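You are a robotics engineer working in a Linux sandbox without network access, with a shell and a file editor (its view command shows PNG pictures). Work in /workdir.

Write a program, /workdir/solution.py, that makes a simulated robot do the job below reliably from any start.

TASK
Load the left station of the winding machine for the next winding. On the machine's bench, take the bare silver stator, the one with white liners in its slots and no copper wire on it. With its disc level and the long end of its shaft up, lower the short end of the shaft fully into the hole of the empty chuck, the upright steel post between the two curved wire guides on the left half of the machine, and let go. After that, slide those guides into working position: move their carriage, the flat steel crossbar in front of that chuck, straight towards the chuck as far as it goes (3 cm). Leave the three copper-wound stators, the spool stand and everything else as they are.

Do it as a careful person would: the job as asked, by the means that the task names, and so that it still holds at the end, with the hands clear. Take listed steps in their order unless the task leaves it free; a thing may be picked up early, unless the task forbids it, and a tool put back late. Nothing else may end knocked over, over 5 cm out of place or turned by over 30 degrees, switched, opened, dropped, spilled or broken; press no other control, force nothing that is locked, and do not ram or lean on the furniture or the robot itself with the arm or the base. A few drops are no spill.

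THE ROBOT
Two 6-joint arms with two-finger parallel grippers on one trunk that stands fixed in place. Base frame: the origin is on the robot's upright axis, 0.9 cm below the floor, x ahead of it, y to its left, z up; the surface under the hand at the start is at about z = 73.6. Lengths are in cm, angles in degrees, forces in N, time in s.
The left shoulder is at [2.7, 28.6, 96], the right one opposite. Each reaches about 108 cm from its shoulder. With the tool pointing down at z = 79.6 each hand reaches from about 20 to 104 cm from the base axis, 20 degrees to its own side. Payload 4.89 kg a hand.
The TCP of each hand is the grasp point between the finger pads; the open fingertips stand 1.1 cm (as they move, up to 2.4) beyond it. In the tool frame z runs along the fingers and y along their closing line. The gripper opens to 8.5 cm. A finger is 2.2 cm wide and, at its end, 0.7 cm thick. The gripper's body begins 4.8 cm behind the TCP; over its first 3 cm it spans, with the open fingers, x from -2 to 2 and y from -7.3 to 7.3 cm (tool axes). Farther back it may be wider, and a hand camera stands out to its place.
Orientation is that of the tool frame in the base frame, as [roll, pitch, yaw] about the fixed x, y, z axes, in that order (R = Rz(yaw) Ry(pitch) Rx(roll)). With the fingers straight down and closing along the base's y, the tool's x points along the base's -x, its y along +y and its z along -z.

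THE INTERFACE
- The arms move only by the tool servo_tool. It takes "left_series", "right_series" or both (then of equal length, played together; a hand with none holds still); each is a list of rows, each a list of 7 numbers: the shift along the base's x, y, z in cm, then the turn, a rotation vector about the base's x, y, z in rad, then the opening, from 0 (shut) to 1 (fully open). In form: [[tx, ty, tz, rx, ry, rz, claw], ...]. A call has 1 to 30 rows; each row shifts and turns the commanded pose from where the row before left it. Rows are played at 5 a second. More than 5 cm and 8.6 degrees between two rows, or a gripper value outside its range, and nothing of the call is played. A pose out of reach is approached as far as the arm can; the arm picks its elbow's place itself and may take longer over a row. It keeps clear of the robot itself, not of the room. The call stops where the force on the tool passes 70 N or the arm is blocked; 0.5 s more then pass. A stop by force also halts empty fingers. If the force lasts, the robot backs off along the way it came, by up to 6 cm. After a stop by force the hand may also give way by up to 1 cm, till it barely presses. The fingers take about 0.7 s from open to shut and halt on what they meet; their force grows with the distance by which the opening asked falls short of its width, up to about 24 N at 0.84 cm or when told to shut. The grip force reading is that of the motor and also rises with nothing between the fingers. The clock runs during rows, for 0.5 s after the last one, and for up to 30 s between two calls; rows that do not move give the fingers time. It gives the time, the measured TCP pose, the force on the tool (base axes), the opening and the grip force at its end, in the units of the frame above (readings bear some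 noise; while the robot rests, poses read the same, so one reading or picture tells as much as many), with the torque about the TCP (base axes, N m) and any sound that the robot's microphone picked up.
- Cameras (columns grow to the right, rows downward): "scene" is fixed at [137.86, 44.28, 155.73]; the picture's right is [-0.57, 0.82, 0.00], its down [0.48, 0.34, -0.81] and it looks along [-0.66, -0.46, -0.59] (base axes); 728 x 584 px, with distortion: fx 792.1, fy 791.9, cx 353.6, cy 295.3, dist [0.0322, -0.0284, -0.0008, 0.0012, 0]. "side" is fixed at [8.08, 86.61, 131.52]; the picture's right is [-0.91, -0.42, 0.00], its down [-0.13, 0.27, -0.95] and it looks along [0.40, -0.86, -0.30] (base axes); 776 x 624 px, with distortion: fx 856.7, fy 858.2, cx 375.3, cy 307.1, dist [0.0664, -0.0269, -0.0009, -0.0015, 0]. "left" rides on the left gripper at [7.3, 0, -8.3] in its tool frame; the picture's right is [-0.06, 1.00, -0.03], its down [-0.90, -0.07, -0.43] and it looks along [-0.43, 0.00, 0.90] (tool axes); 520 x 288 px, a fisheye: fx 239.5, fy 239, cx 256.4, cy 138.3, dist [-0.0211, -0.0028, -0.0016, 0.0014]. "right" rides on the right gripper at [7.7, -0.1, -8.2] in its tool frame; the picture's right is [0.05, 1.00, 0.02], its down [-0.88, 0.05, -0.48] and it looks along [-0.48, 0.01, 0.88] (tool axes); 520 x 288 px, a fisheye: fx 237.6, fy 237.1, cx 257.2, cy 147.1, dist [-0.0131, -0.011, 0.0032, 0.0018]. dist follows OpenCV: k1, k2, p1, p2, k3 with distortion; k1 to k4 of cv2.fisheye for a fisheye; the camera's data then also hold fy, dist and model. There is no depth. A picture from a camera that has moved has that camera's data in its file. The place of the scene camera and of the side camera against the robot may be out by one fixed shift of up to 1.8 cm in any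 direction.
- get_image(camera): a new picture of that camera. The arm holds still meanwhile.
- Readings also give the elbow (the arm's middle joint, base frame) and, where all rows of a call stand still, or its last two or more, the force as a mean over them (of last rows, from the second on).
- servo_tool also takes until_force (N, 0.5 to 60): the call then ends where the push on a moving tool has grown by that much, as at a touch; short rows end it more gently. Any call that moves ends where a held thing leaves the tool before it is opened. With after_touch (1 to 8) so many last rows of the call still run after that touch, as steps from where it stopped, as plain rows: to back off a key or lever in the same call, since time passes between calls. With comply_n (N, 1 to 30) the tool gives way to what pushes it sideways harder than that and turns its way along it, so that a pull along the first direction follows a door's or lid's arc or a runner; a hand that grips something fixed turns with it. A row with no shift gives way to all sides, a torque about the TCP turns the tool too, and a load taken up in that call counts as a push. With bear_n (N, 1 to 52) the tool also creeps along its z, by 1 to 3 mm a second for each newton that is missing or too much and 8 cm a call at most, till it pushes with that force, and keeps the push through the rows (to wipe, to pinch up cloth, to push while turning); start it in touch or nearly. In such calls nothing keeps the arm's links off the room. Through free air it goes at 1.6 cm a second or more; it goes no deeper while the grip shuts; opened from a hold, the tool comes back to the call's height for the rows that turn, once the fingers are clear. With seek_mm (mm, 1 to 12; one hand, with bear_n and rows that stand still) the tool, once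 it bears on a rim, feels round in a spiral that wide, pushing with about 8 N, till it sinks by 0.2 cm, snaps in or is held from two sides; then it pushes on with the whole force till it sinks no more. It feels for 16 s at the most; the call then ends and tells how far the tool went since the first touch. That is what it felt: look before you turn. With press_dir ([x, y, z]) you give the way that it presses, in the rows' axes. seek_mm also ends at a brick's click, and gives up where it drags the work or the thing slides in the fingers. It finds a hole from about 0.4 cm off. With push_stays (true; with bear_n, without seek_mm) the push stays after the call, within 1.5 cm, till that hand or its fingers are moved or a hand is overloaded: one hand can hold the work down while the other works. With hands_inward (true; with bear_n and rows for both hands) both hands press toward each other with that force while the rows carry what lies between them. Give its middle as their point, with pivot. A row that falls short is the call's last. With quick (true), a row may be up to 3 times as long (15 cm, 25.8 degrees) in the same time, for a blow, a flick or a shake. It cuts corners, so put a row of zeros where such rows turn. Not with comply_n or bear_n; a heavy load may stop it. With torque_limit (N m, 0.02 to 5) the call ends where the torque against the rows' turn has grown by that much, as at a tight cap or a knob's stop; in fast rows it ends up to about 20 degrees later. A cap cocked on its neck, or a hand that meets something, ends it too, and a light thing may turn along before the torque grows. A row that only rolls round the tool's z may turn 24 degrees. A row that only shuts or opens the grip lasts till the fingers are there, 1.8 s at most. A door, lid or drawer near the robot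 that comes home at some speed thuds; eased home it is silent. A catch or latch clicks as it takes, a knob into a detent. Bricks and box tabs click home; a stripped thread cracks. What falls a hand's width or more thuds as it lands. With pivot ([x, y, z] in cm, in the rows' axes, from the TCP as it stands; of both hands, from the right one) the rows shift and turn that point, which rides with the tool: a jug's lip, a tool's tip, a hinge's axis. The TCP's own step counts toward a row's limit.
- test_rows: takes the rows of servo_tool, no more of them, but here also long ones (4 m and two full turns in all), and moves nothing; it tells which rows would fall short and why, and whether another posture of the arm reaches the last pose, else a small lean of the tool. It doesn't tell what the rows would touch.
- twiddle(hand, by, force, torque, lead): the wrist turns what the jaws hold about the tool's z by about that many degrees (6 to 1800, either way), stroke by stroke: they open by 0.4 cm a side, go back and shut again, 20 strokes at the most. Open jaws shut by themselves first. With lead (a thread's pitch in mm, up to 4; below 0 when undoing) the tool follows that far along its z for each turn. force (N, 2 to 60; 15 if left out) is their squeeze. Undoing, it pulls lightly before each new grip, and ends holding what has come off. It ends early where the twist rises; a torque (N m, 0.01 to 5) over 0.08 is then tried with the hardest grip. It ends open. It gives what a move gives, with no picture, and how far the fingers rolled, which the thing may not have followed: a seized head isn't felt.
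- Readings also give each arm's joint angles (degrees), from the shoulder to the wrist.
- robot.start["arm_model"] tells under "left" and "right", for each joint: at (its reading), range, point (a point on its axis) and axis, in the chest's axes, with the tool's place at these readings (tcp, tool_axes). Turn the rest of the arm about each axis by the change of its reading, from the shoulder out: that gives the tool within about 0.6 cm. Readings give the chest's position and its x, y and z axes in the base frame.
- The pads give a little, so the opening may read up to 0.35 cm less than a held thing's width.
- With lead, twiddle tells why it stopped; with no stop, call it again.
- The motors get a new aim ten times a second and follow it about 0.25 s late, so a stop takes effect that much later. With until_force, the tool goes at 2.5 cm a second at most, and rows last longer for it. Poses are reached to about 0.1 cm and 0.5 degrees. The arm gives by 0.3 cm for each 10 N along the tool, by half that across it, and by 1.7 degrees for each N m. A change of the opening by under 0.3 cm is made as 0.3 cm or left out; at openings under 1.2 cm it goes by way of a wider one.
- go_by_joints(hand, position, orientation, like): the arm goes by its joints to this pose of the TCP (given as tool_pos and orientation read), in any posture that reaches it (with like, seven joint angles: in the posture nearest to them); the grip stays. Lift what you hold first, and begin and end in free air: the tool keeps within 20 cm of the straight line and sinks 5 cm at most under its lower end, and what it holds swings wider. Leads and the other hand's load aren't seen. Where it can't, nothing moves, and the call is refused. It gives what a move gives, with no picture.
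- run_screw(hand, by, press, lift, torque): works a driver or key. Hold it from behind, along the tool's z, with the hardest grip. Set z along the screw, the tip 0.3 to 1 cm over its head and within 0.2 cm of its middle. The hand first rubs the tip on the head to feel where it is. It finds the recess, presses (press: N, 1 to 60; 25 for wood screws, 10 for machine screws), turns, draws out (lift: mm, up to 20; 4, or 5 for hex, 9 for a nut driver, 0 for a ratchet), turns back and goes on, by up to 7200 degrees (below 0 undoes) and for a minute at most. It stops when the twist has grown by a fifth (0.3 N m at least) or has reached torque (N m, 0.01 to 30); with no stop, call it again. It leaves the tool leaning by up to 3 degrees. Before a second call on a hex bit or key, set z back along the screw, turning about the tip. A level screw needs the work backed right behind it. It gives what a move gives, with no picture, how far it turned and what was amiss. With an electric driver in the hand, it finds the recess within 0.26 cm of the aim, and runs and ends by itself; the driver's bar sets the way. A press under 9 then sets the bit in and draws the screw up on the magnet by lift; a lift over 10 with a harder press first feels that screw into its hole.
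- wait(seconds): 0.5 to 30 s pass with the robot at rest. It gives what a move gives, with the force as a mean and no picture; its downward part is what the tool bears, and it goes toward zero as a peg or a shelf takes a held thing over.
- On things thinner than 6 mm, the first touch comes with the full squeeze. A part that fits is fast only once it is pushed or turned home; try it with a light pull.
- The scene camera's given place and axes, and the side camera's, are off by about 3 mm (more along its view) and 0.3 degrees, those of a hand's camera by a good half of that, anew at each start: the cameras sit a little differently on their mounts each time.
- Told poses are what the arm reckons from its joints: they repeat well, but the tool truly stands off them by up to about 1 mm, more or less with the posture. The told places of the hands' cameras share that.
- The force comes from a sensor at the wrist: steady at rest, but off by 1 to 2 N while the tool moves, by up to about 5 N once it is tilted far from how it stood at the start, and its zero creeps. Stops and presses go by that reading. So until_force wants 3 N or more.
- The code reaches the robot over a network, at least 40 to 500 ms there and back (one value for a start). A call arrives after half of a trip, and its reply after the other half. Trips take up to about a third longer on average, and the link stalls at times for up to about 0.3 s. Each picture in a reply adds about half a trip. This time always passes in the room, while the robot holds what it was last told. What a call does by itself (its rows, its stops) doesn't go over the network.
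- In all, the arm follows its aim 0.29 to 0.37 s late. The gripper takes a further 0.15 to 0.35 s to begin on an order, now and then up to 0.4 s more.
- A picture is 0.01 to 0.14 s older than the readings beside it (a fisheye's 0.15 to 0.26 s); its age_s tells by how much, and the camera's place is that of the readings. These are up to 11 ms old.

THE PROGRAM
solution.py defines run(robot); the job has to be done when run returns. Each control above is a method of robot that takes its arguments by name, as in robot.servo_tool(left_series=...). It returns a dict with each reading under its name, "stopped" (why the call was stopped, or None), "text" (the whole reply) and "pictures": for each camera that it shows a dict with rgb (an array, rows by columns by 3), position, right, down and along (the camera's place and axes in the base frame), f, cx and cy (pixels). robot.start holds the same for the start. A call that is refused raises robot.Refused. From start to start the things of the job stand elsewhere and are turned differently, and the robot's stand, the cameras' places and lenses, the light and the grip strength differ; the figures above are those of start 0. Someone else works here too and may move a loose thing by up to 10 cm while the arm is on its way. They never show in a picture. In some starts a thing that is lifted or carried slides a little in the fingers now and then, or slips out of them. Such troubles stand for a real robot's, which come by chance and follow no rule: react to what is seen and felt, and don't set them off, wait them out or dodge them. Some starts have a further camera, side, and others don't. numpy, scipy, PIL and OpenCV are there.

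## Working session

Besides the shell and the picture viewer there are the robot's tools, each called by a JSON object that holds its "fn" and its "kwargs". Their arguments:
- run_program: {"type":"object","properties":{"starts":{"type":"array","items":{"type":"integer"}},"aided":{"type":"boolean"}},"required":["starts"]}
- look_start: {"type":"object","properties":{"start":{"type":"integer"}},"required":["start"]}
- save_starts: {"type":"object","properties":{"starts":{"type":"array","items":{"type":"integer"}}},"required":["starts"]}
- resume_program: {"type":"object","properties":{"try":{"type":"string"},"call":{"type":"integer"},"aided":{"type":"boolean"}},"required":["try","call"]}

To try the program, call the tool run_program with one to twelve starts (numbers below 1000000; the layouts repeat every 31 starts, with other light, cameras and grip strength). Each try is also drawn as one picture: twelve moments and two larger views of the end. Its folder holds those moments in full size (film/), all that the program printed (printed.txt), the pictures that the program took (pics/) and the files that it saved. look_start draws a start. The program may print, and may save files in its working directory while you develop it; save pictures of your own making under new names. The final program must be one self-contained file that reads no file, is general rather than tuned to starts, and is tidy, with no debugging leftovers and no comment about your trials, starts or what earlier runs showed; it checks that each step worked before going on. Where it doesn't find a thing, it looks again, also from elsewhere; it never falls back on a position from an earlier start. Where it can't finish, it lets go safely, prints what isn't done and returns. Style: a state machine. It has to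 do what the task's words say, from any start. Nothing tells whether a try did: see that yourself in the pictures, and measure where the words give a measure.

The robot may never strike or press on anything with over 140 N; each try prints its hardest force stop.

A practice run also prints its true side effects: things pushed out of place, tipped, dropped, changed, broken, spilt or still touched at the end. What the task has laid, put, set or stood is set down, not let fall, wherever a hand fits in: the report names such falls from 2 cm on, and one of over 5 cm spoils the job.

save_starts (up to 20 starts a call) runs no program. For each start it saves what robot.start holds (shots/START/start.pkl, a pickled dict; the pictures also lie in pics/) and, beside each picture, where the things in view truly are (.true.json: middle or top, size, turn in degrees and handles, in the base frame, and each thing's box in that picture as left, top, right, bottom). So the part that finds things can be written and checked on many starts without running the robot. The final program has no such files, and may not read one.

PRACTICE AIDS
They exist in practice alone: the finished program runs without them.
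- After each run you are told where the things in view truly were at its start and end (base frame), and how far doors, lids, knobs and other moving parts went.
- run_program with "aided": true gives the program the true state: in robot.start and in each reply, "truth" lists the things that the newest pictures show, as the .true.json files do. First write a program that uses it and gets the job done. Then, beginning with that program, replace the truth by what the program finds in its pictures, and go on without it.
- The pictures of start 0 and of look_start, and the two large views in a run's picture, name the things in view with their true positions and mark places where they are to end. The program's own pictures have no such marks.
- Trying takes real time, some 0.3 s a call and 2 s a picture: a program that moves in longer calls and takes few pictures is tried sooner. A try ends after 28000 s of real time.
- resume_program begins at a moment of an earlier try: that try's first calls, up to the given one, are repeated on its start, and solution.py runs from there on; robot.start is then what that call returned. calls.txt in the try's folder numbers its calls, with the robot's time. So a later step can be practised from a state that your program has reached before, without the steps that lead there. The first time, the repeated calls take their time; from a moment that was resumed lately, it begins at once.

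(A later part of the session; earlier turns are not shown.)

{"fn": "run_program", "kwargs": {"starts": [20,21,22,23,24,25,26,27,28,29,30]}}

```text
start 20: the program ran to its end; ended at 195 s after 100 calls; force stops 0; side effects: none; picture: runs/018_start20/film.png
truly, at the start (base frame, cm): bare lined stator middle [34.8, -8.5, 87.3], turned -171.0 degrees; left chuck bore top [92.6, 1.8, 85.5], turned -88.0 degrees; left wire guide carriage middle [88.6, 1.6, 87.0], slid to 0.0 (shut 0.0, open 3.2); wound stator middle [69.6, -4.9, 95.5], turned 133.0 degrees; small green screwdriver middle [58.1, -31.9, 87.4], turned 157.0 degrees; grey spool stand middle [69.9, -7.8, 85.8], turned -88.0 degrees; left pause button middle [60.5, 18.2, 81.6], slid to -0.0 (shut 0.0, open 0.4); left emergency stop head middle [63.4, 15.3, 83.1], turned to -0.0 degrees (shut 0.0, open 45.0); left emergency stop middle [63.4, 15.3, 82.6], slid to -0.0 (shut 0.0, open 0.5); left start button middle [60.8, 12.0, 81.6], slid to -0.0 (shut 0.0, open 0.4); orange wedge dish middle [70.6, -24.7, 81.2], turned -88.0 degrees; slot liner middle [88.6, -19.3, 102.1], turned -74.0 degrees; right start button middle [62.4, -38.5, 81.6], slid to -0.0 (shut 0.0, open 0.4); slot liner middle [89.1, -24.0, 102.1], turned -92.0 degrees; long hex key middle [67.7, -35.1, 80.8], turned -174.0 degrees; short hex key middle [70.6, -32.0, 80.7], turned 176.0 degrees
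truly, at the end (base frame, cm): bare lined stator middle [92.5, 1.7, 92.3], turned -117.0 degrees; left chuck bore top [92.6, 1.8, 85.5], turned -88.0 degrees; left wire guide carriage middle [91.8, 1.7, 87.0], slid to 3.18 (shut 0.0, open 3.2); wound stator middle [69.6, -4.9, 95.5], turned 133.0 degrees; left emergency stop head middle [63.4, 15.3, 83.1], turned to -0.0 degrees (shut 0.0, open 45.0); left emergency stop middle [63.4, 15.3, 82.6], slid to -0.0 (shut 0.0, open 0.5); cutting pliers middle [71.6, 12.6, 81.2], turned 38.0 degrees; cutting pliers handle middle [70.2, 14.5, 81.1], turned to -0.0 degrees (shut 0.0, open -28.0); left start button middle [60.8, 12.0, 81.6], slid to -0.0 (shut 0.0, open 0.4); left pause button middle [60.5, 18.2, 81.6], slid to -0.0 (shut 0.0, open 0.4); grey spool stand middle [69.9, -7.8, 85.8], turned -88.0 degrees; left chuck screw middle [90.2, 1.7, 86.7], turned to 0.0 degrees (shut 0.0, open 360.0); left chuck middle [92.5, 1.8, 86.0], turned to -0.0 degrees (shut 0.0, open 360.0); slot liner middle [88.6, -19.3, 102.1], turned -74.0 degrees; slot liner middle [91.1, -18.6, 102.1], turned -67.0 degrees; slot liner middle [93.7, -18.6, 102.1], turned -85.0 degrees
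truly, parts that move: left wire guide carriage slides from 0 (shut) to 32 (open) mm: 0 at the start, 0 to 31.8 on the way, 31.8 at the end; left pause button slides from 0 (shut) to 4 (open) mm: -0 at the start, -0 to -0 on the way, -0 at the end; left emergency stop head turns from 0 (shut) to 45 (open) degrees: -0 at the start, -0 to -0 on the way, -0 at the end; left emergency stop slides from 0 (shut) to 5 (open) mm: -0 at the start, -0 to -0 on the way, -0 at the end; left start button slides from 0 (shut) to 4 (open) mm: -0 at the start, -0 to -0 on the way, -0 at the end; right start button slides from 0 (shut) to 4 (open) mm: -0 at the start, -0 to -0 on the way, -0 at the end; cutting pliers handle turns from 0 (shut) to -28 (open) degrees: -0 at the start, -0 to -0 on the way, -0 at the end; left chuck screw turns from 0 (shut) to 360 (open) degrees: 0 at the start, 0 to 0 on the way, 0 at the end
Done.

start 21: the program ran to its end; ended at 233 s after 108 calls; force stops 0; side effects: none; picture: runs/018_start21/film.png
truly, at the start (base frame, cm): bare lined stator middle [47.6, 16.3, 76.5], turned 13.0 degrees; left chuck bore top [85.8, 3.4, 74.9], turned -90.0 degrees; left wire guide carriage middle [82.3, 3.4, 76.2], slid to 0.0 (shut 0.0, open 2.8); slot liner middle [81.6, -24.4, 89.5], turned -91.0 degrees; slot liner middle [81.9, -29.1, 89.5], turned -103.0 degrees; slot liner middle [81.4, -19.0, 89.5], turned -95.0 degrees; slot liner middle [84.0, -24.5, 89.5], turned -71.0 degrees; slot liner middle [84.2, -29.2, 89.5], turned -76.0 degrees; slot liner clump middle [84.2, -27.4, 87.8], turned -87.0 degrees; slot liner middle [83.7, -18.9, 89.5], turned -96.0 degrees; slot liner middle [81.2, -14.6, 89.5], turned -77.0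 degrees; slot liner middle [86.3, -24.5, 89.5], turned -95.0 degrees; slot liner middle [86.6, -29.1, 89.5], turned -102.0 degrees; slot liner clump middle [83.7, -17.2, 87.8], turned -87.0 degrees; slot liner middle [86.1, -18.8, 89.5], turned -102.0 degrees; slot liner middle [83.5, -14.1, 89.5], turned -70.0 degrees
truly, at the end (base frame, cm): bare lined stator middle [85.8, 3.5, 80.9], turned 55.0 degrees; left chuck bore top [85.8, 3.4, 74.9], turned -90.0 degrees; left wire guide carriage middle [85.1, 3.4, 76.2], slid to 2.8 (shut 0.0, open 2.8); wound stator middle [65.3, -1.4, 83.7], turned 131.0 degrees; left emergency stop head middle [60.7, 16.6, 72.8], turned to -0.0 degrees (shut 0.0, open 45.0); left emergency stop middle [60.7, 16.6, 72.4], slid to -0.0 (shut 0.0, open 0.5); cutting pliers handle middle [63.1, 11.9, 71.0], turned to -0.0 degrees (shut 0.0, open -28.0); cutting pliers middle [64.1, 10.2, 71.0], turned 32.0 degrees; left start button middle [58.3, 13.8, 71.5], slid to -0.0 (shut 0.0, open 0.4); left pause button middle [58.3, 19.3, 71.5], slid to -0.0 (shut 0.0, open 0.4); grey spool stand middle [65.5, -4.0, 75.2], turned -90.0 degrees; left chuck screw middle [83.7, 3.4, 75.9], turned to 0.0 degrees (shut 0.0, open 360.0); left chuck middle [85.7, 3.4, 75.3], turned to -0.1 degrees (shut 0.0, open 360.0); slot liner middle [81.2, -14.6, 89.5], turned -77.0 degrees; slot liner middle [83.5, -14.1, 89.5], turned -70.0 degrees; slot liner middle [85.9, -14.2, 89.5], turned -88.0 degrees
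truly, parts that move: left wire guide carriage slides from 0 (shut) to 28 (open) mm: 0 at the start, 0 to 28 on the way, 28 at the end; left pause button slides from 0 (shut) to 4 (open) mm: -0 at the start, -0 to -0 on the way, -0 at the end; left emergency stop head turns from 0 (shut) to 45 (open) degrees: -0 at the start, -0 to -0 on the way, -0 at the end; left emergency stop slides from 0 (shut) to 5 (open) mm: -0 at the start, -0 to -0 on the way, -0 at the end; left start button slides from 0 (shut) to 4 (open) mm: -0 at the start, -0 to -0 on the way, -0 at the end; cutting pliers handle turns from 0 (shut) to -28 (open) degrees: -0 at the start, -0 to -0 on the way, -0 at the end; left speed dial turns from -60 (shut) to 60 (open) degrees: 60 at the start, 60 to 60 on the way, 60 at the end; left chuck screw turns from 0 (shut) to 360 (open) degrees: 0 at the start, 0 to 0 on the way, 0 at the end
Done.

start 22: the program ran to its end; ended at 209 s after 97 calls; force stops 0; side effects: none; picture: runs/018_start22/film.png
truly, at the start (base frame, cm): bare lined stator middle [42.8, -36.8, 84.9], turned -138.0 degrees; left chuck bore top [95.2, -7.7, 83.2], turned -92.0 degrees; left wire guide carriage middle [91.4, -7.6, 84.6], slid to 0.0 (shut 0.0, open 3.1); wound stator middle [72.3, -12.4, 93.0], turned 129.0 degrees; small green screwdriver middle [60.2, -28.5, 85.5], turned -5.0 degrees; left emergency stop head middle [67.8, 7.8, 80.8], turned to -0.0 degrees (shut 0.0, open 45.0); left pause button middle [65.1, 10.8, 79.4], slid to -0.0 (shut 0.0, open 0.4); left emergency stop middle [67.8, 7.8, 80.3], slid to -0.0 (shut 0.0, open 0.5); left start button middle [65.0, 4.8, 79.4], slid to -0.0 (shut 0.0, open 0.4); cutting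 pliers handle middle [68.8, 1.0, 78.9], turned to -0.0 degrees (shut 0.0, open -28.0); cutting pliers middle [69.2, -1.2, 78.9], turned 10.0 degrees; grey spool stand middle [72.4, -15.3, 83.5], turned -92.0 degrees; right start button middle [62.6, -44.7, 79.4], slid to -0.0 (shut 0.0, open 0.4); orange wedge dish middle [71.7, -31.8, 78.9], turned -92.0 degrees; long hex key middle [67.9, -40.7, 78.5], turned -176.0 degrees; right emergency stop head middle [65.1, -47.7, 80.8], turned to -0.0 degrees (shut 0.0, open 45.0)
truly, at the end (base frame, cm): bare lined stator middle [95.1, -7.7, 89.8], turned -106.0 degrees; left chuck bore top [95.2, -7.7, 83.2], turned -92.0 degrees; left wire guide carriage middle [94.5, -7.7, 84.6], slid to 3.12 (shut 0.0, open 3.1); wound stator middle [72.3, -12.4, 93.0], turned 129.0 degrees; left emergency stop head middle [67.8, 7.8, 80.8], turned to -0.0 degrees (shut 0.0, open 45.0); left emergency stop middle [67.8, 7.8, 80.3], slid to -0.0 (shut 0.0, open 0.5); cutting pliers handle middle [68.8, 1.0, 78.9], turned to -0.0 degrees (shut 0.0, open -28.0); left start button middle [65.0, 4.8, 79.4], slid to -0.0 (shut 0.0, open 0.4); cutting pliers middle [69.2, -1.2, 78.9], turned 10.0 degrees; left pause button middle [65.1, 10.8, 79.4], slid to -0.0 (shut 0.0, open 0.4); grey spool stand middle [72.4, -15.3, 83.5], turned -92.0 degrees; left chuck screw middle [92.9, -7.6, 84.3], turned to 0.0 degrees (shut 0.0, open 360.0); left chuck middle [95.1, -7.7, 83.6], turned to -0.0 degrees (shut 0.0, open 360.0); slot liner middle [89.4, -27.6, 99.5], turned -79.0 degrees; slot liner middle [92.0, -27.1, 99.5], turned -72.0 degrees; slot liner middle [94.7, -27.3, 99.5], turned -89.0 degrees
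truly, parts that move: left wire guide carriage slides from 0 (shut) to 31 (open) mm: 0 at the start, 0 to 31.2 on the way, 31.2 at the end; left emergency stop head turns from 0 (shut) to 45 (open) degrees: -0 at the start, -0 to -0 on the way, -0 at the end; left pause button slides from 0 (shut) to 4 (open) mm: -0 at the start, -0 to -0 on the way, -0 at the end; left emergency stop slides from 0 (shut) to 5 (open) mm: -0 at the start, -0 to -0 on the way, -0 at the end; left start button slides from 0 (shut) to 4 (open) mm: -0 at the start, -0 to -0 on the way, -0 at the end; cutting pliers handle turns from 0 (shut) to -28 (open) degrees: -0 at the start, -0 to -0 on the way, -0 at the end; right start button slides from 0 (shut) to 4 (open) mm: -0 at the start, -0 to -0 on the way, -0 at the end; right emergency stop head turns from 0 (shut) to 45 (open) degrees: -0 at the start, -0 to -0 on the way, -0 at the end
Done.

start 23: the program ran to its end; ended at 203 s after 100 calls; force stops 0; side effects: none; picture: runs/018_start23/film.png
truly, at the start (base frame, cm): bare lined stator middle [37.6, -4.6, 77.5], turned -10.0 degrees; left chuck bore top [86.3, -4.6, 75.9], turned -94.0 degrees; left wire guide carriage middle [82.9, -4.4, 77.2], slid to 0.0 (shut 0.0, open 2.8); small green screwdriver middle [56.5, -23.8, 72.2], turned 80.0 degrees; right start button middle [55.9, -37.1, 72.5], slid to -0.0 (shut 0.0, open 0.4); long hex key middle [54.9, -35.0, 71.8], turned -169.0 degrees; right emergency stop head middle [58.1, -39.9, 73.8], turned to -0.0 degrees (shut 0.0, open 45.0); wound stator middle [65.5, -8.2, 84.8], turned 128.0 degrees; right emergency stop middle [58.1, -39.9, 73.4], slid to -0.0 (shut 0.0, open 0.5); rusty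 wound stator middle [64.1, -36.8, 77.2], turned -163.0 degrees; right pause button middle [55.1, -42.5, 72.5], slid to -0.0 (shut 0.0, open 0.4); slot liner middle [80.3, -32.3, 90.6], turned -95.0 degrees; orange wedge dish middle [64.4, -25.7, 72.1], turned -94.0 degrees; slot liner middle [80.4, -26.6, 90.6], turned -98.0 degrees; short hex key middle [65.7, -33.1, 71.7], turned -157.0 degrees; slot liner middle [80.2, -37.1, 90.6], turned -106.0 degrees
truly, at the end (base frame, cm): bare lined stator middle [86.3, -4.6, 81.9], turned 35.0 degrees; left chuck bore top [86.3, -4.6, 75.9], turned -94.0 degrees; left wire guide carriage middle [85.7, -4.6, 77.2], slid to 2.82 (shut 0.0, open 2.8); wound stator middle [65.5, -8.2, 84.8], turned 128.0 degrees; left emergency stop head middle [62.0, 10.2, 73.8], turned to -0.0 degrees (shut 0.0, open 45.0); left emergency stop middle [62.0, 10.2, 73.4], slid to -0.0 (shut 0.0, open 0.5); cutting pliers handle middle [65.2, 5.8, 72.0], turned to -0.0 degrees (shut 0.0, open -28.0); cutting pliers middle [65.7, 3.8, 72.0], turned 16.0 degrees; left start button middle [59.4, 7.5, 72.5], slid to -0.0 (shut 0.0, open 0.4); left pause button middle [59.7, 12.9, 72.5], slid to -0.0 (shut 0.0, open 0.4); grey spool stand middle [65.5, -10.8, 76.2], turned -94.0 degrees; left chuck screw middle [84.2, -4.5, 77.0], turned to 0.0 degrees (shut 0.0, open 360.0); left chuck middle [86.3, -4.6, 76.3], turned to 0.0 degrees (shut 0.0, open 360.0); slot liner middle [80.4, -22.2, 90.6], turned -80.0 degrees; slot liner middle [82.9, -21.8, 90.6], turned -74.0 degrees; slot liner middle [85.2, -22.0, 90.6], turned -91.0 degrees
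truly, parts that move: left wire guide carriage slides from 0 (shut) to 28 (open) mm: 0 at the start, 0 to 28.2 on the way, 28.2 at the end; right start button slides from 0 (shut) to 4 (open) mm: -0 at the start, -0 to -0 on the way, -0 at the end; right emergency stop head turns from 0 (shut) to 45 (open) degrees: -0 at the start, -0 to -0 on the way, -0 at the end; right emergency stop slides from 0 (shut) to 5 (open) mm: -0 at the start, -0 to -0 on the way, -0 at the end; right pause button slides from 0 (shut) to 4 (open) mm: -0 at the start, -0 to -0 on the way, -0 at the end; left emergency stop head turns from 0 (shut) to 45 (open) degrees: -0 at the start, -0 to -0 on the way, -0 at the end; left pause button slides from 0 (shut) to 4 (open) mm: -0 at the start, -0 to -0 on the way, -0 at the end; left emergency stop slides from 0 (shut) to 5 (open) mm: -0 at the start, -0 to -0 on the way, -0 at the end
Done.

start 24: the program ran to its end; ended at 193 s after 94 calls; force stops 0; side effects: none; picture: runs/018_start24/film.png
truly, at the start (base frame, cm): bare lined stator middle [42.1, 3.4, 87.4], turned 46.0 degrees; left chuck bore top [97.8, 6.0, 85.6], turned -88.0 degrees; left wire guide carriage middle [93.9, 5.8, 87.0], slid to 0.0 (shut 0.0, open 3.2); left pause button middle [65.9, 22.6, 81.7], slid to -0.0 (shut 0.0, open 0.4); left emergency stop head middle [68.8, 19.8, 83.2], turned to -0.0 degrees (shut 0.0, open 45.0); wound stator middle [74.9, -0.5, 95.6], turned 133.0 degrees; left emergency stop middle [68.8, 19.8, 82.7], slid to -0.0 (shut 0.0, open 0.5); small green screwdriver middle [60.1, -23.0, 87.9], turned -48.0 degrees; left start button middle [66.1, 16.5, 81.7], slid to -0.0 (shut 0.0, open 0.4); cutting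 pliers handle middle [74.9, 17.6, 81.2], turned to -0.0 degrees (shut 0.0, open -28.0); cutting pliers middle [76.4, 15.9, 81.2], turned 41.0 degrees; grey spool stand middle [75.1, -3.4, 85.9], turned -88.0 degrees; orange wedge dish middle [75.7, -20.3, 81.3], turned -88.0 degrees; right start button middle [67.4, -34.0, 81.7], slid to -0.0 (shut 0.0, open 0.4); long hex key middle [72.4, -29.6, 80.9], turned -172.0 degrees; slot liner middle [93.7, -14.9, 102.2], turned -74.0 degrees
truly, at the end (base frame, cm): bare lined stator middle [97.8, 6.1, 92.4], turned 85.0 degrees; left chuck bore top [97.8, 6.0, 85.6], turned -88.0 degrees; left wire guide carriage middle [97.1, 6.0, 87.0], slid to 3.18 (shut 0.0, open 3.2); wound stator middle [74.9, -0.5, 95.6], turned 133.0 degrees; left emergency stop head middle [68.8, 19.8, 83.2], turned to -0.0 degrees (shut 0.0, open 45.0); left emergency stop middle [68.8, 19.8, 82.7], slid to -0.0 (shut 0.0, open 0.5); cutting pliers middle [76.4, 15.9, 81.2], turned 41.0 degrees; cutting pliers handle middle [74.9, 17.6, 81.2], turned to -0.0 degrees (shut 0.0, open -28.0); left start button middle [66.1, 16.5, 81.7], slid to -0.0 (shut 0.0, open 0.4); left pause button middle [65.9, 22.6, 81.7], slid to -0.0 (shut 0.0, open 0.4); grey spool stand middle [75.1, -3.4, 85.9], turned -88.0 degrees; left chuck screw middle [95.5, 5.9, 86.8], turned to 0.0 degrees (shut 0.0, open 360.0); left chuck middle [97.8, 6.0, 86.0], turned to 0.0 degrees (shut 0.0, open 360.0); slot liner middle [93.7, -14.9, 102.2], turned -74.0 degrees; slot liner middle [96.2, -14.2, 102.2], turned -68.0 degrees; slot liner middle [98.8, -14.2, 102.2], turned -85.0 degrees
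truly, parts that move: left wire guide carriage slides from 0 (shut) to 32 (open) mm: 0 at the start, 0 to 31.8 on the way, 31.8 at the end; left pause button slides from 0 (shut) to 4 (open) mm: -0 at the start, -0 to -0 on the way, -0 at the end; left emergency stop head turns from 0 (shut) to 45 (open) degrees: -0 at the start, -0 to -0 on the way, -0 at the end; left emergency stop slides from 0 (shut) to 5 (open) mm: -0 at the start, -0 to -0 on the way, -0 at the end; left start button slides from 0 (shut) to 4 (open) mm: -0 at the start, -0 to -0 on the way, -0 at the end; cutting pliers handle turns from 0 (shut) to -28 (open) degrees: -0 at the start, -0 to -0 on the way, -0 at the end; right start button slides from 0 (shut) to 4 (open) mm: -0 at the start, -0 to -0 on the way, -0 at the end; left chuck screw turns from 0 (shut) to 360 (open) degrees: 0 at the start, 0 to 0 on the way, 0 at the end
Done.

start 25: the program ran to its end; ended at 228 s after 113 calls; force stops 0; side effects: none; picture: runs/018_start25/film.png
truly, at the start (base frame, cm): bare lined stator middle [49.1, -11.6, 86.7], turned 90.0 degrees; left chuck bore top [90.6, 11.5, 84.9], turned -84.0 degrees; left wire guide carriage middle [86.8, 11.1, 86.3], slid to 0.0 (shut 0.0, open 3.1); wound stator middle [68.4, 3.6, 94.8], turned 137.0 degrees; left emergency stop head middle [61.0, 23.2, 82.5], turned to -0.0 degrees (shut 0.0, open 45.0); left emergency stop middle [61.0, 23.2, 82.0], slid to -0.0 (shut 0.0, open 0.5); left pause button middle [58.0, 25.8, 81.0], slid to -0.0 (shut 0.0, open 0.4); slot liner middle [88.6, -14.1, 101.0], turned -88.0 degrees; small green screwdriver middle [62.7, -15.6, 80.7], turned 94.0 degrees; slot liner middle [89.6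, -20.0, 101.0], turned -85.0 degrees; left start button middle [58.6, 19.8, 81.0], slid to -0.0 (shut 0.0, open 0.4); rusty wound stator middle [72.2, -28.1, 86.3], turned -153.0 degrees; right start button middle [63.3, -30.0, 81.0], slid to -0.0 (shut 0.0, open 0.4); slot liner middle [90.4, -25.0, 101.0], turned -96.0 degrees; long hex key middle [65.6, -25.8, 80.2], turned -170.0 degrees; right emergency stop head middle [66.2, -32.6, 82.5], turned to -0.0 degrees (shut 0.0, open 45.0)
truly, at the end (base frame, cm): bare lined stator middle [90.6, 11.6, 91.6], turned 105.0 degrees; left chuck bore top [90.6, 11.5, 84.9], turned -84.0 degrees; left wire guide carriage middle [89.9, 11.4, 86.3], slid to 3.15 (shut 0.0, open 3.1); wound stator middle [68.4, 3.6, 94.8], turned 137.0 degrees; left emergency stop head middle [61.0, 23.2, 82.5], turned to -0.0 degrees (shut 0.0, open 45.0); left emergency stop middle [61.0, 23.2, 82.0], slid to -0.0 (shut 0.0, open 0.5); cutting pliers middle [66.2, 17.3, 80.6], turned 32.0 degrees; cutting pliers handle middle [64.9, 19.3, 80.5], turned to -0.0 degrees (shut 0.0, open -28.0); left start button middle [58.6, 19.8, 81.0], slid to -0.0 (shut 0.0, open 0.4); left pause button middle [58.0, 25.8, 81.0], slid to -0.0 (shut 0.0, open 0.4); grey spool stand middle [68.9, 0.8, 85.2], turned -84.0 degrees; left chuck middle [90.6, 11.5, 85.3], turned to -0.0 degrees (shut 0.0, open 360.0); slot liner middle [88.6, -14.1, 101.0], turned -88.0 degrees; slot liner clump middle [91.0, -11.8, 99.1], turned -81.0 degrees; slot liner middle [98.1, -7.6, 101.0], turned -83.0 degrees; slot liner middle [91.2, -13.7, 101.0], turned -90.0 degrees
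truly, parts that move: left wire guide carriage slides from 0 (shut) to 31 (open) mm: 0 at the start, 0 to 31.5 on the way, 31.5 at the end; left emergency stop head turns from 0 (shut) to 45 (open) degrees: -0 at the start, -0 to -0 on the way, -0 at the end; left emergency stop slides from 0 (shut) to 5 (open) mm: -0 at the start, -0 to -0 on the way, -0 at the end; left pause button slides from 0 (shut) to 4 (open) mm: -0 at the start, -0 to -0 on the way, -0 at the end; left start button slides from 0 (shut) to 4 (open) mm: -0 at the start, -0 to -0 on the way, -0 at the end; right start button slides from 0 (shut) to 4 (open) mm: -0 at the start, -0 to -0 on the way, -0 at the end; right emergency stop head turns from 0 (shut) to 45 (open) degrees: -0 at the start, -0 to -0 on the way, -0 at the end; cutting pliers handle turns from 0 (shut) to -28 (open) degrees: -0 at the start, -0 to -0 on the way, -0 at the end
Done.

start 26: the program ran to its end; ended at 214 s after 99 calls; force stops 0; side effects: none; picture: runs/018_start26/film.png
truly, at the start (base frame, cm): bare lined stator middle [42.8, 19.8, 87.1], turned 7.0 degrees; left chuck bore top [91.7, 9.2, 85.3], turned -87.0 degrees; left wire guide carriage middle [87.8, 9.0, 86.7], slid to 0.0 (shut 0.0, open 3.1); wound stator middle [69.1, 2.3, 95.2], turned 134.0 degrees; left pause button middle [59.8, 25.0, 81.4], slid to -0.0 (shut 0.0, open 0.4); left emergency stop head middle [62.7, 22.3, 82.9], turned to -0.0 degrees (shut 0.0, open 45.0); left emergency stop middle [62.7, 22.3, 82.4], slid to -0.0 (shut 0.0, open 0.5); small green screwdriver middle [57.7, -15.7, 81.2], turned 136.0 degrees; grey spool stand middle [69.4, -0.5, 85.6], turned -87.0 degrees; left start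 button middle [60.1, 18.9, 81.4], slid to -0.0 (shut 0.0, open 0.4); cutting pliers handle middle [70.1, 20.9, 80.9], turned to -0.0 degrees (shut 0.0, open -28.0); slot liner middle [87.6, -11.2, 101.6], turned -73.0 degrees; slot liner middle [88.2, -16.1, 101.6], turned -91.0 degrees; long hex key middle [64.4, -25.9, 80.6], turned -179.0 degrees; orange wedge dish middle [70.3, -17.2, 81.0], turned -87.0 degrees; cutting pliers middle [71.7, 19.2, 81.0], turned 43.0 degrees
truly, at the end (base frame, cm): bare lined stator middle [91.8, 9.2, 92.0], turned 51.0 degrees; left chuck bore top [91.7, 9.2, 85.3], turned -87.0 degrees; left wire guide carriage middle [91.0, 9.1, 86.7], slid to 3.15 (shut 0.0, open 3.1); wound stator middle [69.1, 2.3, 95.2], turned 134.0 degrees; left emergency stop head middle [62.7, 22.3, 82.9], turned to -0.0 degrees (shut 0.0, open 45.0); left emergency stop middle [62.7, 22.3, 82.4], slid to -0.0 (shut 0.0, open 0.5); cutting pliers middle [71.7, 19.2, 81.0], turned 43.0 degrees; cutting pliers handle middle [70.1, 20.9, 80.9], turned to -0.0 degrees (shut 0.0, open -28.0); left start button middle [60.1, 18.9, 81.4], slid to -0.0 (shut 0.0, open 0.4); left pause button middle [59.8, 25.0, 81.4], slid to -0.0 (shut 0.0, open 0.4); grey spool stand middle [69.4, -0.5, 85.6], turned -87.0 degrees; left chuck screw middle [89.4, 9.1, 86.4], turned to 0.0 degrees (shut 0.0, open 360.0); left chuck middle [91.7, 9.2, 85.7], turned to 0.0 degrees (shut 0.0, open 360.0); slot liner middle [87.6, -11.2, 101.6], turned -73.0 degrees; slot liner middle [90.3, -10.4, 101.6], turned -67.0 degrees; slot liner middle [92.9, -10.4, 101.6], turned -84.0 degrees
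truly, parts that move: left wire guide carriage slides from 0 (shut) to 31 (open) mm: 0 at the start, 0 to 31.5 on the way, 31.5 at the end; left pause button slides from 0 (shut) to 4 (open) mm: -0 at the start, -0 to -0 on the way, -0 at the end; left emergency stop head turns from 0 (shut) to 45 (open) degrees: -0 at the start, -0 to -0 on the way, -0 at the end; left emergency stop slides from 0 (shut) to 5 (open) mm: -0 at the start, -0 to -0 on the way, -0 at the end; left start button slides from 0 (shut) to 4 (open) mm: -0 at the start, -0 to -0 on the way, -0 at the end; cutting pliers handle turns from 0 (shut) to -28 (open) degrees: -0 at the start, -0 to -0 on the way, -0 at the end; left chuck screw turns from 0 (shut) to 360 (open) degrees: 0 at the start, 0 to 0 on the way, 0 at the end; left chuck turns from 0 (shut) to 360 (open) degrees: -0 at the start, -0 to -0 on the way, 0 at the end
Done.

start 27: the program ran to its end; ended at 230 s after 101 calls; force stops 0; side effects: none; picture: runs/018_start27/film.png
truly, at the start (base frame, cm): bare lined stator middle [51.6, -20.0, 88.5], turned -164.0 degrees; left chuck bore top [96.1, 4.5, 86.7], turned -88.0 degrees; left wire guide carriage middle [92.1, 4.4, 88.2], slid to 0.0 (shut 0.0, open 3.2); right emergency stop head middle [68.0, -38.7, 84.3], turned to -0.0 degrees (shut 0.0, open 45.0); right start button middle [65.2, -35.8, 82.8], slid to -0.0 (shut 0.0, open 0.4); right emergency stop middle [68.0, -38.7, 83.8], slid to -0.0 (shut 0.0, open 0.5); small green screwdriver middle [65.7, -21.1, 82.5], turned 90.0 degrees; rusty wound stator middle [74.5, -34.5, 88.2], turned -157.0 degrees; right pause button middle [64.9, -42.0, 82.8], slid to -0.0 (shut 0.0, open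 0.4); long hex key middle [70.3, -31.3, 81.9], turned -172.0 degrees; slot wedge middle [71.3, -24.1, 82.4], turned -118.0 degrees; short hex key middle [73.6, -29.3, 81.9], turned 176.0 degrees; slot wedge middle [71.7, -19.7, 82.5], turned -28.0 degrees; wound stator middle [72.9, -2.0, 96.8], turned 133.0 degrees; orange wedge dish middle [73.6, -21.9, 82.3], turned -88.0 degrees; slot liner middle [92.9, -27.5, 103.4], turned -89.0 degrees
truly, at the end (base frame, cm): bare lined stator middle [96.1, 4.6, 93.6], turned -167.0 degrees; left chuck bore top [96.1, 4.5, 86.7], turned -88.0 degrees; left wire guide carriage middle [95.3, 4.5, 88.2], slid to 3.21 (shut 0.0, open 3.2); wound stator middle [72.9, -2.0, 96.8], turned 133.0 degrees; left emergency stop head middle [66.8, 18.5, 84.3], turned to -0.0 degrees (shut 0.0, open 45.0); left emergency stop middle [66.8, 18.5, 83.8], slid to -0.0 (shut 0.0, open 0.5); cutting pliers middle [72.1, 13.7, 82.3], turned 39.0 degrees; cutting pliers handle middle [70.7, 15.6, 82.3], turned to 0.0 degrees (shut 0.0, open -28.0); left start button middle [64.1, 15.2, 82.8], slid to -0.0 (shut 0.0, open 0.4); left pause button middle [63.9, 21.4, 82.8], slid to -0.0 (shut 0.0, open 0.4); grey spool stand middle [73.1, -4.9, 87.0], turned -88.0 degrees; left chuck screw middle [93.7, 4.4, 87.9], turned to 0.0 degrees (shut 0.0, open 360.0); left chuck middle [96.0, 4.5, 87.1], turned to 0.1 degrees (shut 0.0, open 360.0); slot liner middle [91.9, -16.8, 103.4], turned -75.0 degrees; slot liner middle [94.4, -16.1, 103.4], turned -68.0 degrees; slot liner middle [97.0, -16.1, 103.4], turned -85.0 degrees
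truly, parts that move: left wire guide carriage slides from 0 (shut) to 32 (open) mm: 0 at the start, 0 to 32.1 on the way, 32.1 at the end; right emergency stop head turns from 0 (shut) to 45 (open) degrees: -0 at the start, -0 to -0 on the way, -0 at the end; right start button slides from 0 (shut) to 4 (open) mm: -0 at the start, -0 to -0 on the way, -0 at the end; right emergency stop slides from 0 (shut) to 5 (open) mm: -0 at the start, -0 to -0 on the way, -0 at the end; right pause button slides from 0 (shut) to 4 (open) mm: -0 at the start, -0 to -0 on the way, -0 at the end; left pause button slides from 0 (shut) to 4 (open) mm: -0 at the start, -0 to -0 on the way, -0 at the end; left emergency stop head turns from 0 (shut) to 45 (open) degrees: -0 at the start, -0 to -0 on the way, -0 at the end; left emergency stop slides from 0 (shut) to 5 (open) mm: -0 at the start, -0 to -0 on the way, -0 at the end
Done.

start 28: the program ran to its end; ended at 199 s after 104 calls; force stops 0; side effects: none; picture: runs/018_start28/film.png
truly, at the start (base frame, cm): bare lined stator middle [40.9, 14.6, 88.2], turned 113.0 degrees; left chuck bore top [94.4, 11.9, 86.4], turned -83.0 degrees; left wire guide carriage middle [90.5, 11.4, 87.8], slid to 0.0 (shut 0.0, open 3.2); wound stator middle [72.0, 3.6, 96.4], turned 138.0 degrees; left pause button middle [61.1, 26.0, 82.4], slid to -0.0 (shut 0.0, open 0.4); small green screwdriver middle [65.0, -16.1, 82.2], turned 58.0 degrees; left emergency stop head middle [64.2, 23.4, 83.9], turned to -0.0 degrees (shut 0.0, open 45.0); left emergency stop middle [64.2, 23.4, 83.5], slid to -0.0 (shut 0.0, open 0.5); grey spool stand middle [72.4, 0.7, 86.7], turned -83.0 degrees; left start button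 middle [61.8, 19.9, 82.4], slid to -0.0 (shut 0.0, open 0.4); long hex key middle [68.1, -27.0, 81.6], turned -149.0 degrees; orange wedge dish middle [74.3, -16.2, 82.0], turned -83.0 degrees; slot liner middle [92.0, -9.4, 102.9], turned -70.0 degrees; right start button middle [67.1, -30.6, 82.4], slid to -0.0 (shut 0.0, open 0.4); slot liner middle [92.8, -14.1, 102.9], turned -88.0 degrees; cutting pliers handle middle [69.8, 19.9, 81.9], turned to -0.0 degrees (shut 0.0, open -28.0)
truly, at the end (base frame, cm): bare lined stator middle [94.5, 11.9, 93.2], turned 169.0 degrees; left chuck bore top [94.4, 11.9, 86.4], turned -83.0 degrees; left wire guide carriage middle [93.7, 11.8, 87.8], slid to 3.2 (shut 0.0, open 3.2); wound stator middle [72.0, 3.6, 96.4], turned 138.0 degrees; left emergency stop head middle [64.2, 23.4, 83.9], turned to -0.0 degrees (shut 0.0, open 45.0); left emergency stop middle [64.2, 23.4, 83.5], slid to -0.0 (shut 0.0, open 0.5); cutting pliers handle middle [69.8, 19.9, 81.9], turned to -0.0 degrees (shut 0.0, open -28.0); cutting pliers middle [71.3, 18.1, 82.0], turned 41.0 degrees; left start button middle [61.8, 19.9, 82.4], slid to -0.0 (shut 0.0, open 0.4); left pause button middle [61.1, 26.0, 82.4], slid to -0.0 (shut 0.0, open 0.4); grey spool stand middle [72.4, 0.7, 86.7], turned -83.0 degrees; left chuck screw middle [92.1, 11.6, 87.5], turned to 0.0 degrees (shut 0.0, open 360.0); left chuck middle [94.4, 11.9, 86.8], turned to 0.1 degrees (shut 0.0, open 360.0); slot liner middle [92.0, -9.4, 102.9], turned -70.0 degrees; slot liner middle [94.4, -8.6, 102.9], turned -63.0 degrees; slot liner middle [97.0, -8.3, 102.9], turned -81.0 degrees
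truly, parts that move: left wire guide carriage slides from 0 (shut) to 32 (open) mm: 0 at the start, 0 to 32 on the way, 32 at the end; left pause button slides from 0 (shut) to 4 (open) mm: -0 at the start, -0 to -0 on the way, -0 at the end; left emergency stop head turns from 0 (shut) to 45 (open) degrees: -0 at the start, -0 to -0 on the way, -0 at the end; left emergency stop slides from 0 (shut) to 5 (open) mm: -0 at the start, -0 to -0 on the way, -0 at the end; left start button slides from 0 (shut) to 4 (open) mm: -0 at the start, -0 to -0 on the way, -0 at the end; right start button slides from 0 (shut) to 4 (open) mm: -0 at the start, -0 to -0 on the way, -0 at the end; cutting pliers handle turns from 0 (shut) to -28 (open) degrees: -0 at the start, -0 to -0 on the way, -0 at the end; left chuck screw turns from 0 (shut) to 360 (open) degrees: 0 at the start, 0 to 0 on the way, 0 at the end
Done.

start 29: the program ran to its end; ended at 181 s after 100 calls; force stops 0; side effects: none; picture: runs/018_start29/film.png
truly, at the start (base frame, cm): bare lined stator middle [40.6, 1.7, 78.0], turned -27.0 degrees; left chuck bore top [86.2, 9.3, 76.4], turned -84.0 degrees; left wire guide carriage middle [82.7, 8.9, 77.7], slid to 0.0 (shut 0.0, open 2.8); wound stator middle [66.2, 2.1, 85.3], turned 138.0 degrees; small green screwdriver middle [55.7, -14.6, 72.6], turned 74.0 degrees; slot liner middle [84.2, -13.6, 91.0], turned -88.0 degrees; slot liner middle [83.5, -9.3, 91.0], turned -70.0 degrees; slot liner middle [85.1, -19.2, 91.0], turned -85.0 degrees; long hex key middle [62.3, -25.0, 72.2], turned -155.0 degrees; right start button middle [61.7, -28.2, 72.9], slid to -0.0 (shut 0.0, open 0.4); right emergency stop head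 middle [64.3, -30.6, 74.2], turned to -0.0 degrees (shut 0.0, open 45.0); rusty wound stator middle [69.8, -26.5, 77.7], turned -153.0 degrees; right emergency stop middle [64.3, -30.6, 73.8], slid to -0.0 (shut 0.0, open 0.5); grey spool stand middle [66.6, -0.5, 76.7], turned -84.0 degrees; slot liner middle [85.9, -23.9, 91.0], turned -96.0 degrees; slot liner middle [86.6, -13.3, 91.0], turned -90.0 degrees
truly, at the end (base frame, cm): bare lined stator middle [86.1, 9.3, 82.4], turned 19.0 degrees; left wire guide carriage middle [85.5, 9.2, 77.7], slid to 2.84 (shut 0.0, open 2.8); wound stator middle [66.2, 2.1, 85.3], turned 138.0 degrees; left emergency stop head middle [59.4, 19.7, 74.2], turned to -0.0 degrees (shut 0.0, open 45.0); left emergency stop middle [59.4, 19.7, 73.8], slid to -0.0 (shut 0.0, open 0.5); cutting pliers middle [66.3, 16.8, 72.4], turned 46.0 degrees; cutting pliers handle middle [64.8, 18.2, 72.4], turned to -0.0 degrees (shut 0.0, open -28.0); left start button middle [57.3, 16.6, 72.9], slid to -0.0 (shut 0.0, open 0.4); left pause button middle [56.6, 22.1, 72.9], slid to -0.0 (shut 0.0, open 0.4); grey spool stand middle [66.6, -0.5, 76.7], turned -84.0 degrees; left chuck middle [86.1, 9.3, 76.8], turned to 0.0 degrees (shut 0.0, open 360.0); slot liner middle [83.5, -9.3, 91.0], turned -70.0 degrees; slot liner middle [85.8, -8.5, 91.0], turned -64.0 degrees; slot liner middle [88.2, -8.3, 91.0], turned -81.0 degrees; slot liner middle [90.7, -8.0, 91.0], turned -68.0 degrees; slot liner middle [84.2, -13.6, 91.0], turned -88.0 degrees
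truly, parts that move: left wire guide carriage slides from 0 (shut) to 28 (open) mm: 0 at the start, 0 to 28.4 on the way, 28.4 at the end; right start button slides from 0 (shut) to 4 (open) mm: -0 at the start, -0 to -0 on the way, -0 at the end; right emergency stop head turns from 0 (shut) to 45 (open) degrees: -0 at the start, -0 to -0 on the way, -0 at the end; right emergency stop slides from 0 (shut) to 5 (open) mm: -0 at the start, -0 to -0 on the way, -0 at the end; left emergency stop head turns from 0 (shut) to 45 (open) degrees: -0 at the start, -0 to -0 on the way, -0 at the end; left pause button slides from 0 (shut) to 4 (open) mm: -0 at the start, -0 to -0 on the way, -0 at the end; left emergency stop slides from 0 (shut) to 5 (open) mm: -0 at the start, -0 to -0 on the way, -0 at the end; cutting pliers handle turns from 0 (shut) to -28 (open) degrees: -0 at the start, -0 to -0 on the way, -0 at the end
Done.

start 30: the program ran to its end; ended at 189 s after 97 calls; force stops 0; side effects: none; picture: runs/018_start30/film.png
truly, at the start (base frame, cm): bare lined stator middle [52.7, -3.8, 75.7], turned 13.0 degrees; left chuck bore top [89.0, 7.4, 74.1], turned -87.0 degrees; left wire guide carriage middle [85.6, 7.2, 75.4], slid to 0.0 (shut 0.0, open 2.8); wound stator middle [69.0, 1.3, 82.9], turned 135.0 degrees; slot liner middle [85.3, -10.5, 88.8], turned -73.0 degrees; slot liner middle [85.8, -15.0, 88.8], turned -91.0 degrees; left emergency stop head middle [63.4, 18.9, 72.0], turned to -0.0 degrees (shut 0.0, open 45.0); small green screwdriver middle [60.2, -14.4, 70.5], turned 88.0 degrees; left emergency stop middle [63.4, 18.9, 71.6], slid to -0.0 (shut 0.0, open 0.5); slot liner middle [86.4, -20.6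, 88.8], turned -88.0 degrees; left pause button middle [60.7, 21.4, 70.7], slid to -0.0 (shut 0.0, open 0.4); slot liner middle [87.6, -9.9, 88.8], turned -67.0 degrees; grey spool stand middle [69.3, -1.2, 74.4], turned -87.0 degrees; slot liner middle [88.2, -14.8, 88.8], turned -93.0 degrees; slot liner middle [86.9, -25.3, 88.8], turned -99.0 degrees; left start button middle [61.1, 16.0, 70.7], slid to -0.0 (shut 0.0, open 0.4)
truly, at the end (base frame, cm): bare lined stator middle [89.1, 7.4, 80.1], turned 31.0 degrees; left chuck bore top [89.0, 7.4, 74.1], turned -87.0 degrees; left wire guide carriage middle [88.4, 7.3, 75.4], slid to 2.79 (shut 0.0, open 2.8); wound stator middle [69.0, 1.3, 82.9], turned 135.0 degrees; left emergency stop head middle [63.4, 18.9, 72.0], turned to -0.0 degrees (shut 0.0, open 45.0); left emergency stop middle [63.4, 18.9, 71.6], slid to -0.0 (shut 0.0, open 0.5); cutting pliers middle [69.0, 15.5, 70.3], turned 53.0 degrees; cutting pliers handle middle [67.5, 16.7, 70.3], turned to -0.0 degrees (shut 0.0, open -28.0); left start button middle [61.1, 16.0, 70.7], slid to -0.0 (shut 0.0, open 0.4); left pause button middle [60.7, 21.4, 70.7], slid to -0.0 (shut 0.0, open 0.4); grey spool stand middle [69.3, -1.2, 74.4], turned -87.0 degrees; left chuck screw middle [86.9, 7.3, 75.2], turned to 0.0 degrees (shut 0.0, open 360.0); left chuck middle [89.0, 7.4, 74.5], turned to -0.0 degrees (shut 0.0, open 360.0); slot liner middle [85.3, -10.5, 88.8], turned -73.0 degrees; slot liner middle [87.6, -9.9, 88.8], turned -67.0 degrees; slot liner middle [90.1, -9.8, 88.8], turned -84.0 degrees
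truly, parts that move: left wire guide carriage slides from 0 (shut) to 28 (open) mm: 0 at the start, 0 to 27.9 on the way, 27.9 at the end; left emergency stop head turns from 0 (shut) to 45 (open) degrees: -0 at the start, -0 to -0 on the way, -0 at the end; left emergency stop slides from 0 (shut) to 5 (open) mm: -0 at the start, -0 to -0 on the way, -0 at the end; left pause button slides from 0 (shut) to 4 (open) mm: -0 at the start, -0 to -0 on the way, -0 at the end; left start button slides from 0 (shut) to 4 (open) mm: -0 at the start, -0 to -0 on the way, -0 at the end; cutting pliers handle turns from 0 (shut) to -28 (open) degrees: -0 at the start, -0 to -0 on the way, -0 at the end; left chuck screw turns from 0 (shut) to 360 (open) degrees: 0 at the start, 0 to 0 on the way, 0 at the end; left chuck turns from 0 (shut) to 360 (open) degrees: 0 at the start, 0 to 0 on the way, -0 at the end
Done.
```

```bash
cd /workdir && ls runs/018_start25 runs/018_start25/film | head -40; ls runs/018_start25/pics | head -8; sed -n '1,4p;40,44p' runs/018_start25/calls.txt | cut -c1-260; cat util.py | head -40
```

```text
runs/018_start25:
calls.txt
film
film.png
pics
printed.txt
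solution.py

runs/018_start25/film:
00_0s.png
01_14s.png
02_38s.png
03_48s.png
04_73s.png
05_91s.png
06_111s.png
07_133s.png
08_162s.png
09_182s.png
10_214s.png
11_228s.png
000_left.json
000_left.png
000_right.json
000_right.png
000_scene.json
000_scene.png
000_side.json
000_side.png
1 1.6 s servo_tool
2 7.3 s servo_tool
3 9.0 s servo_tool
4 11.0 s servo_tool
40 91.0 s servo_tool
41 91.1 s get_image
42 92.6 s servo_tool
43 96.6 s servo_tool
44 96.7 s get_image
import pickle, json, glob, numpy as np, cv2
def load(n): return pickle.load(open(f'/workdir/shots/{n}/start.pkl','rb'))
def truth(n):
    d={}
    for f in glob.glob(f'/workdir/shots/{n}/pics/*.true.json'):
        for t in json.load(open(f))['things']: d[t['name']]=t
    return d
from scipy.spatial.transform import Rotation as Rot
class Cam:
    def __init__(s,p):
        s.rgb=p.get('rgb'); s.pos=np.array(p['position'],float)
        M=np.array([p['right'],p['down'],p['along']],float); u,_,vt=np.linalg.svd(M); s.R=u@vt
        s.f=np.array([p['f'],p.get('fy',p['f'])]); s.c=np.array([p['cx'],p['cy']])
        s.fish=p.get('model')=='fisheye'; s.k=np.array(p.get('dist',[0]*5),float)
    def proj(s,P):
        q=(np.asarray(P,float)-s.pos)@s.R.T; k=s.k
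        if s.fish:
            r=np.hypot(q[...,0],q[...,1])+1e-12; t=np.arctan2(r,q[...,2]); t2=t*t
            d=q[...,:2]*(t*(1+t2*(k[0]+t2*(k[1]+t2*(k[2]+t2*k[3]))))/r)[...,None]
        else:
            x=q[...,0]/q[...,2]; y=q[...,1]/q[...,2]; r2=x*x+y*y; g=1+r2*(k[0]+r2*(k[1]+r2*k[4]))
            d=np.stack([x*g+2*k[2]*x*y+k[3]*(r2+2*x*x),y*g+k[2]*(r2+2*y*y)+2*k[3]*x*y],-1)
        return d*s.f+s.c
    def ray(s,uv):
        uv=np.asarray(uv,float); sh=uv.shape[:-1]; d=((uv-s.c)/s.f).reshape(-1,2); k=s.k
        if s.fish:
            r=np.hypot(*d.T)+1e-12; t=r.copy()
            for _ in range(8):
                t2=t*t; t=r/(1+t2*(k[0]+t2*(k[1]+t2*(k[2]+t2*k[3]))))
            q=np.c_[d*(np.sin(t)/r)[:,None],np.cos(t)]
        else:
            q=cv2.undistortPoints(d[:,None],np.eye(3),k)[:,0]; q=np.c_[q,np.ones(len(q))]; q/=np.linalg.norm(q,axis=1)[:,None]
        return (q@s.R).reshape(sh+(3,))
    def onz(s,uv,z):
        r=s.ray(uv); return s.pos+r*((z-s.pos[2])/r[...,2])[...,None]
def tri(cs,uvs):
    A=np.zeros((3,3)); b=np.zeros(3)
    for c,uv in zip(cs,uvs):
        r=c.ray(uv); M=np.eye(3)-np.outer(r,r); A+=M; b+=M@c.pos
    P=np.linalg.solve(A,b); return P,[round(float(np.linalg.norm(c.proj(P)-uv)),1) for c,uv in zip(cs,uvs)]
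```

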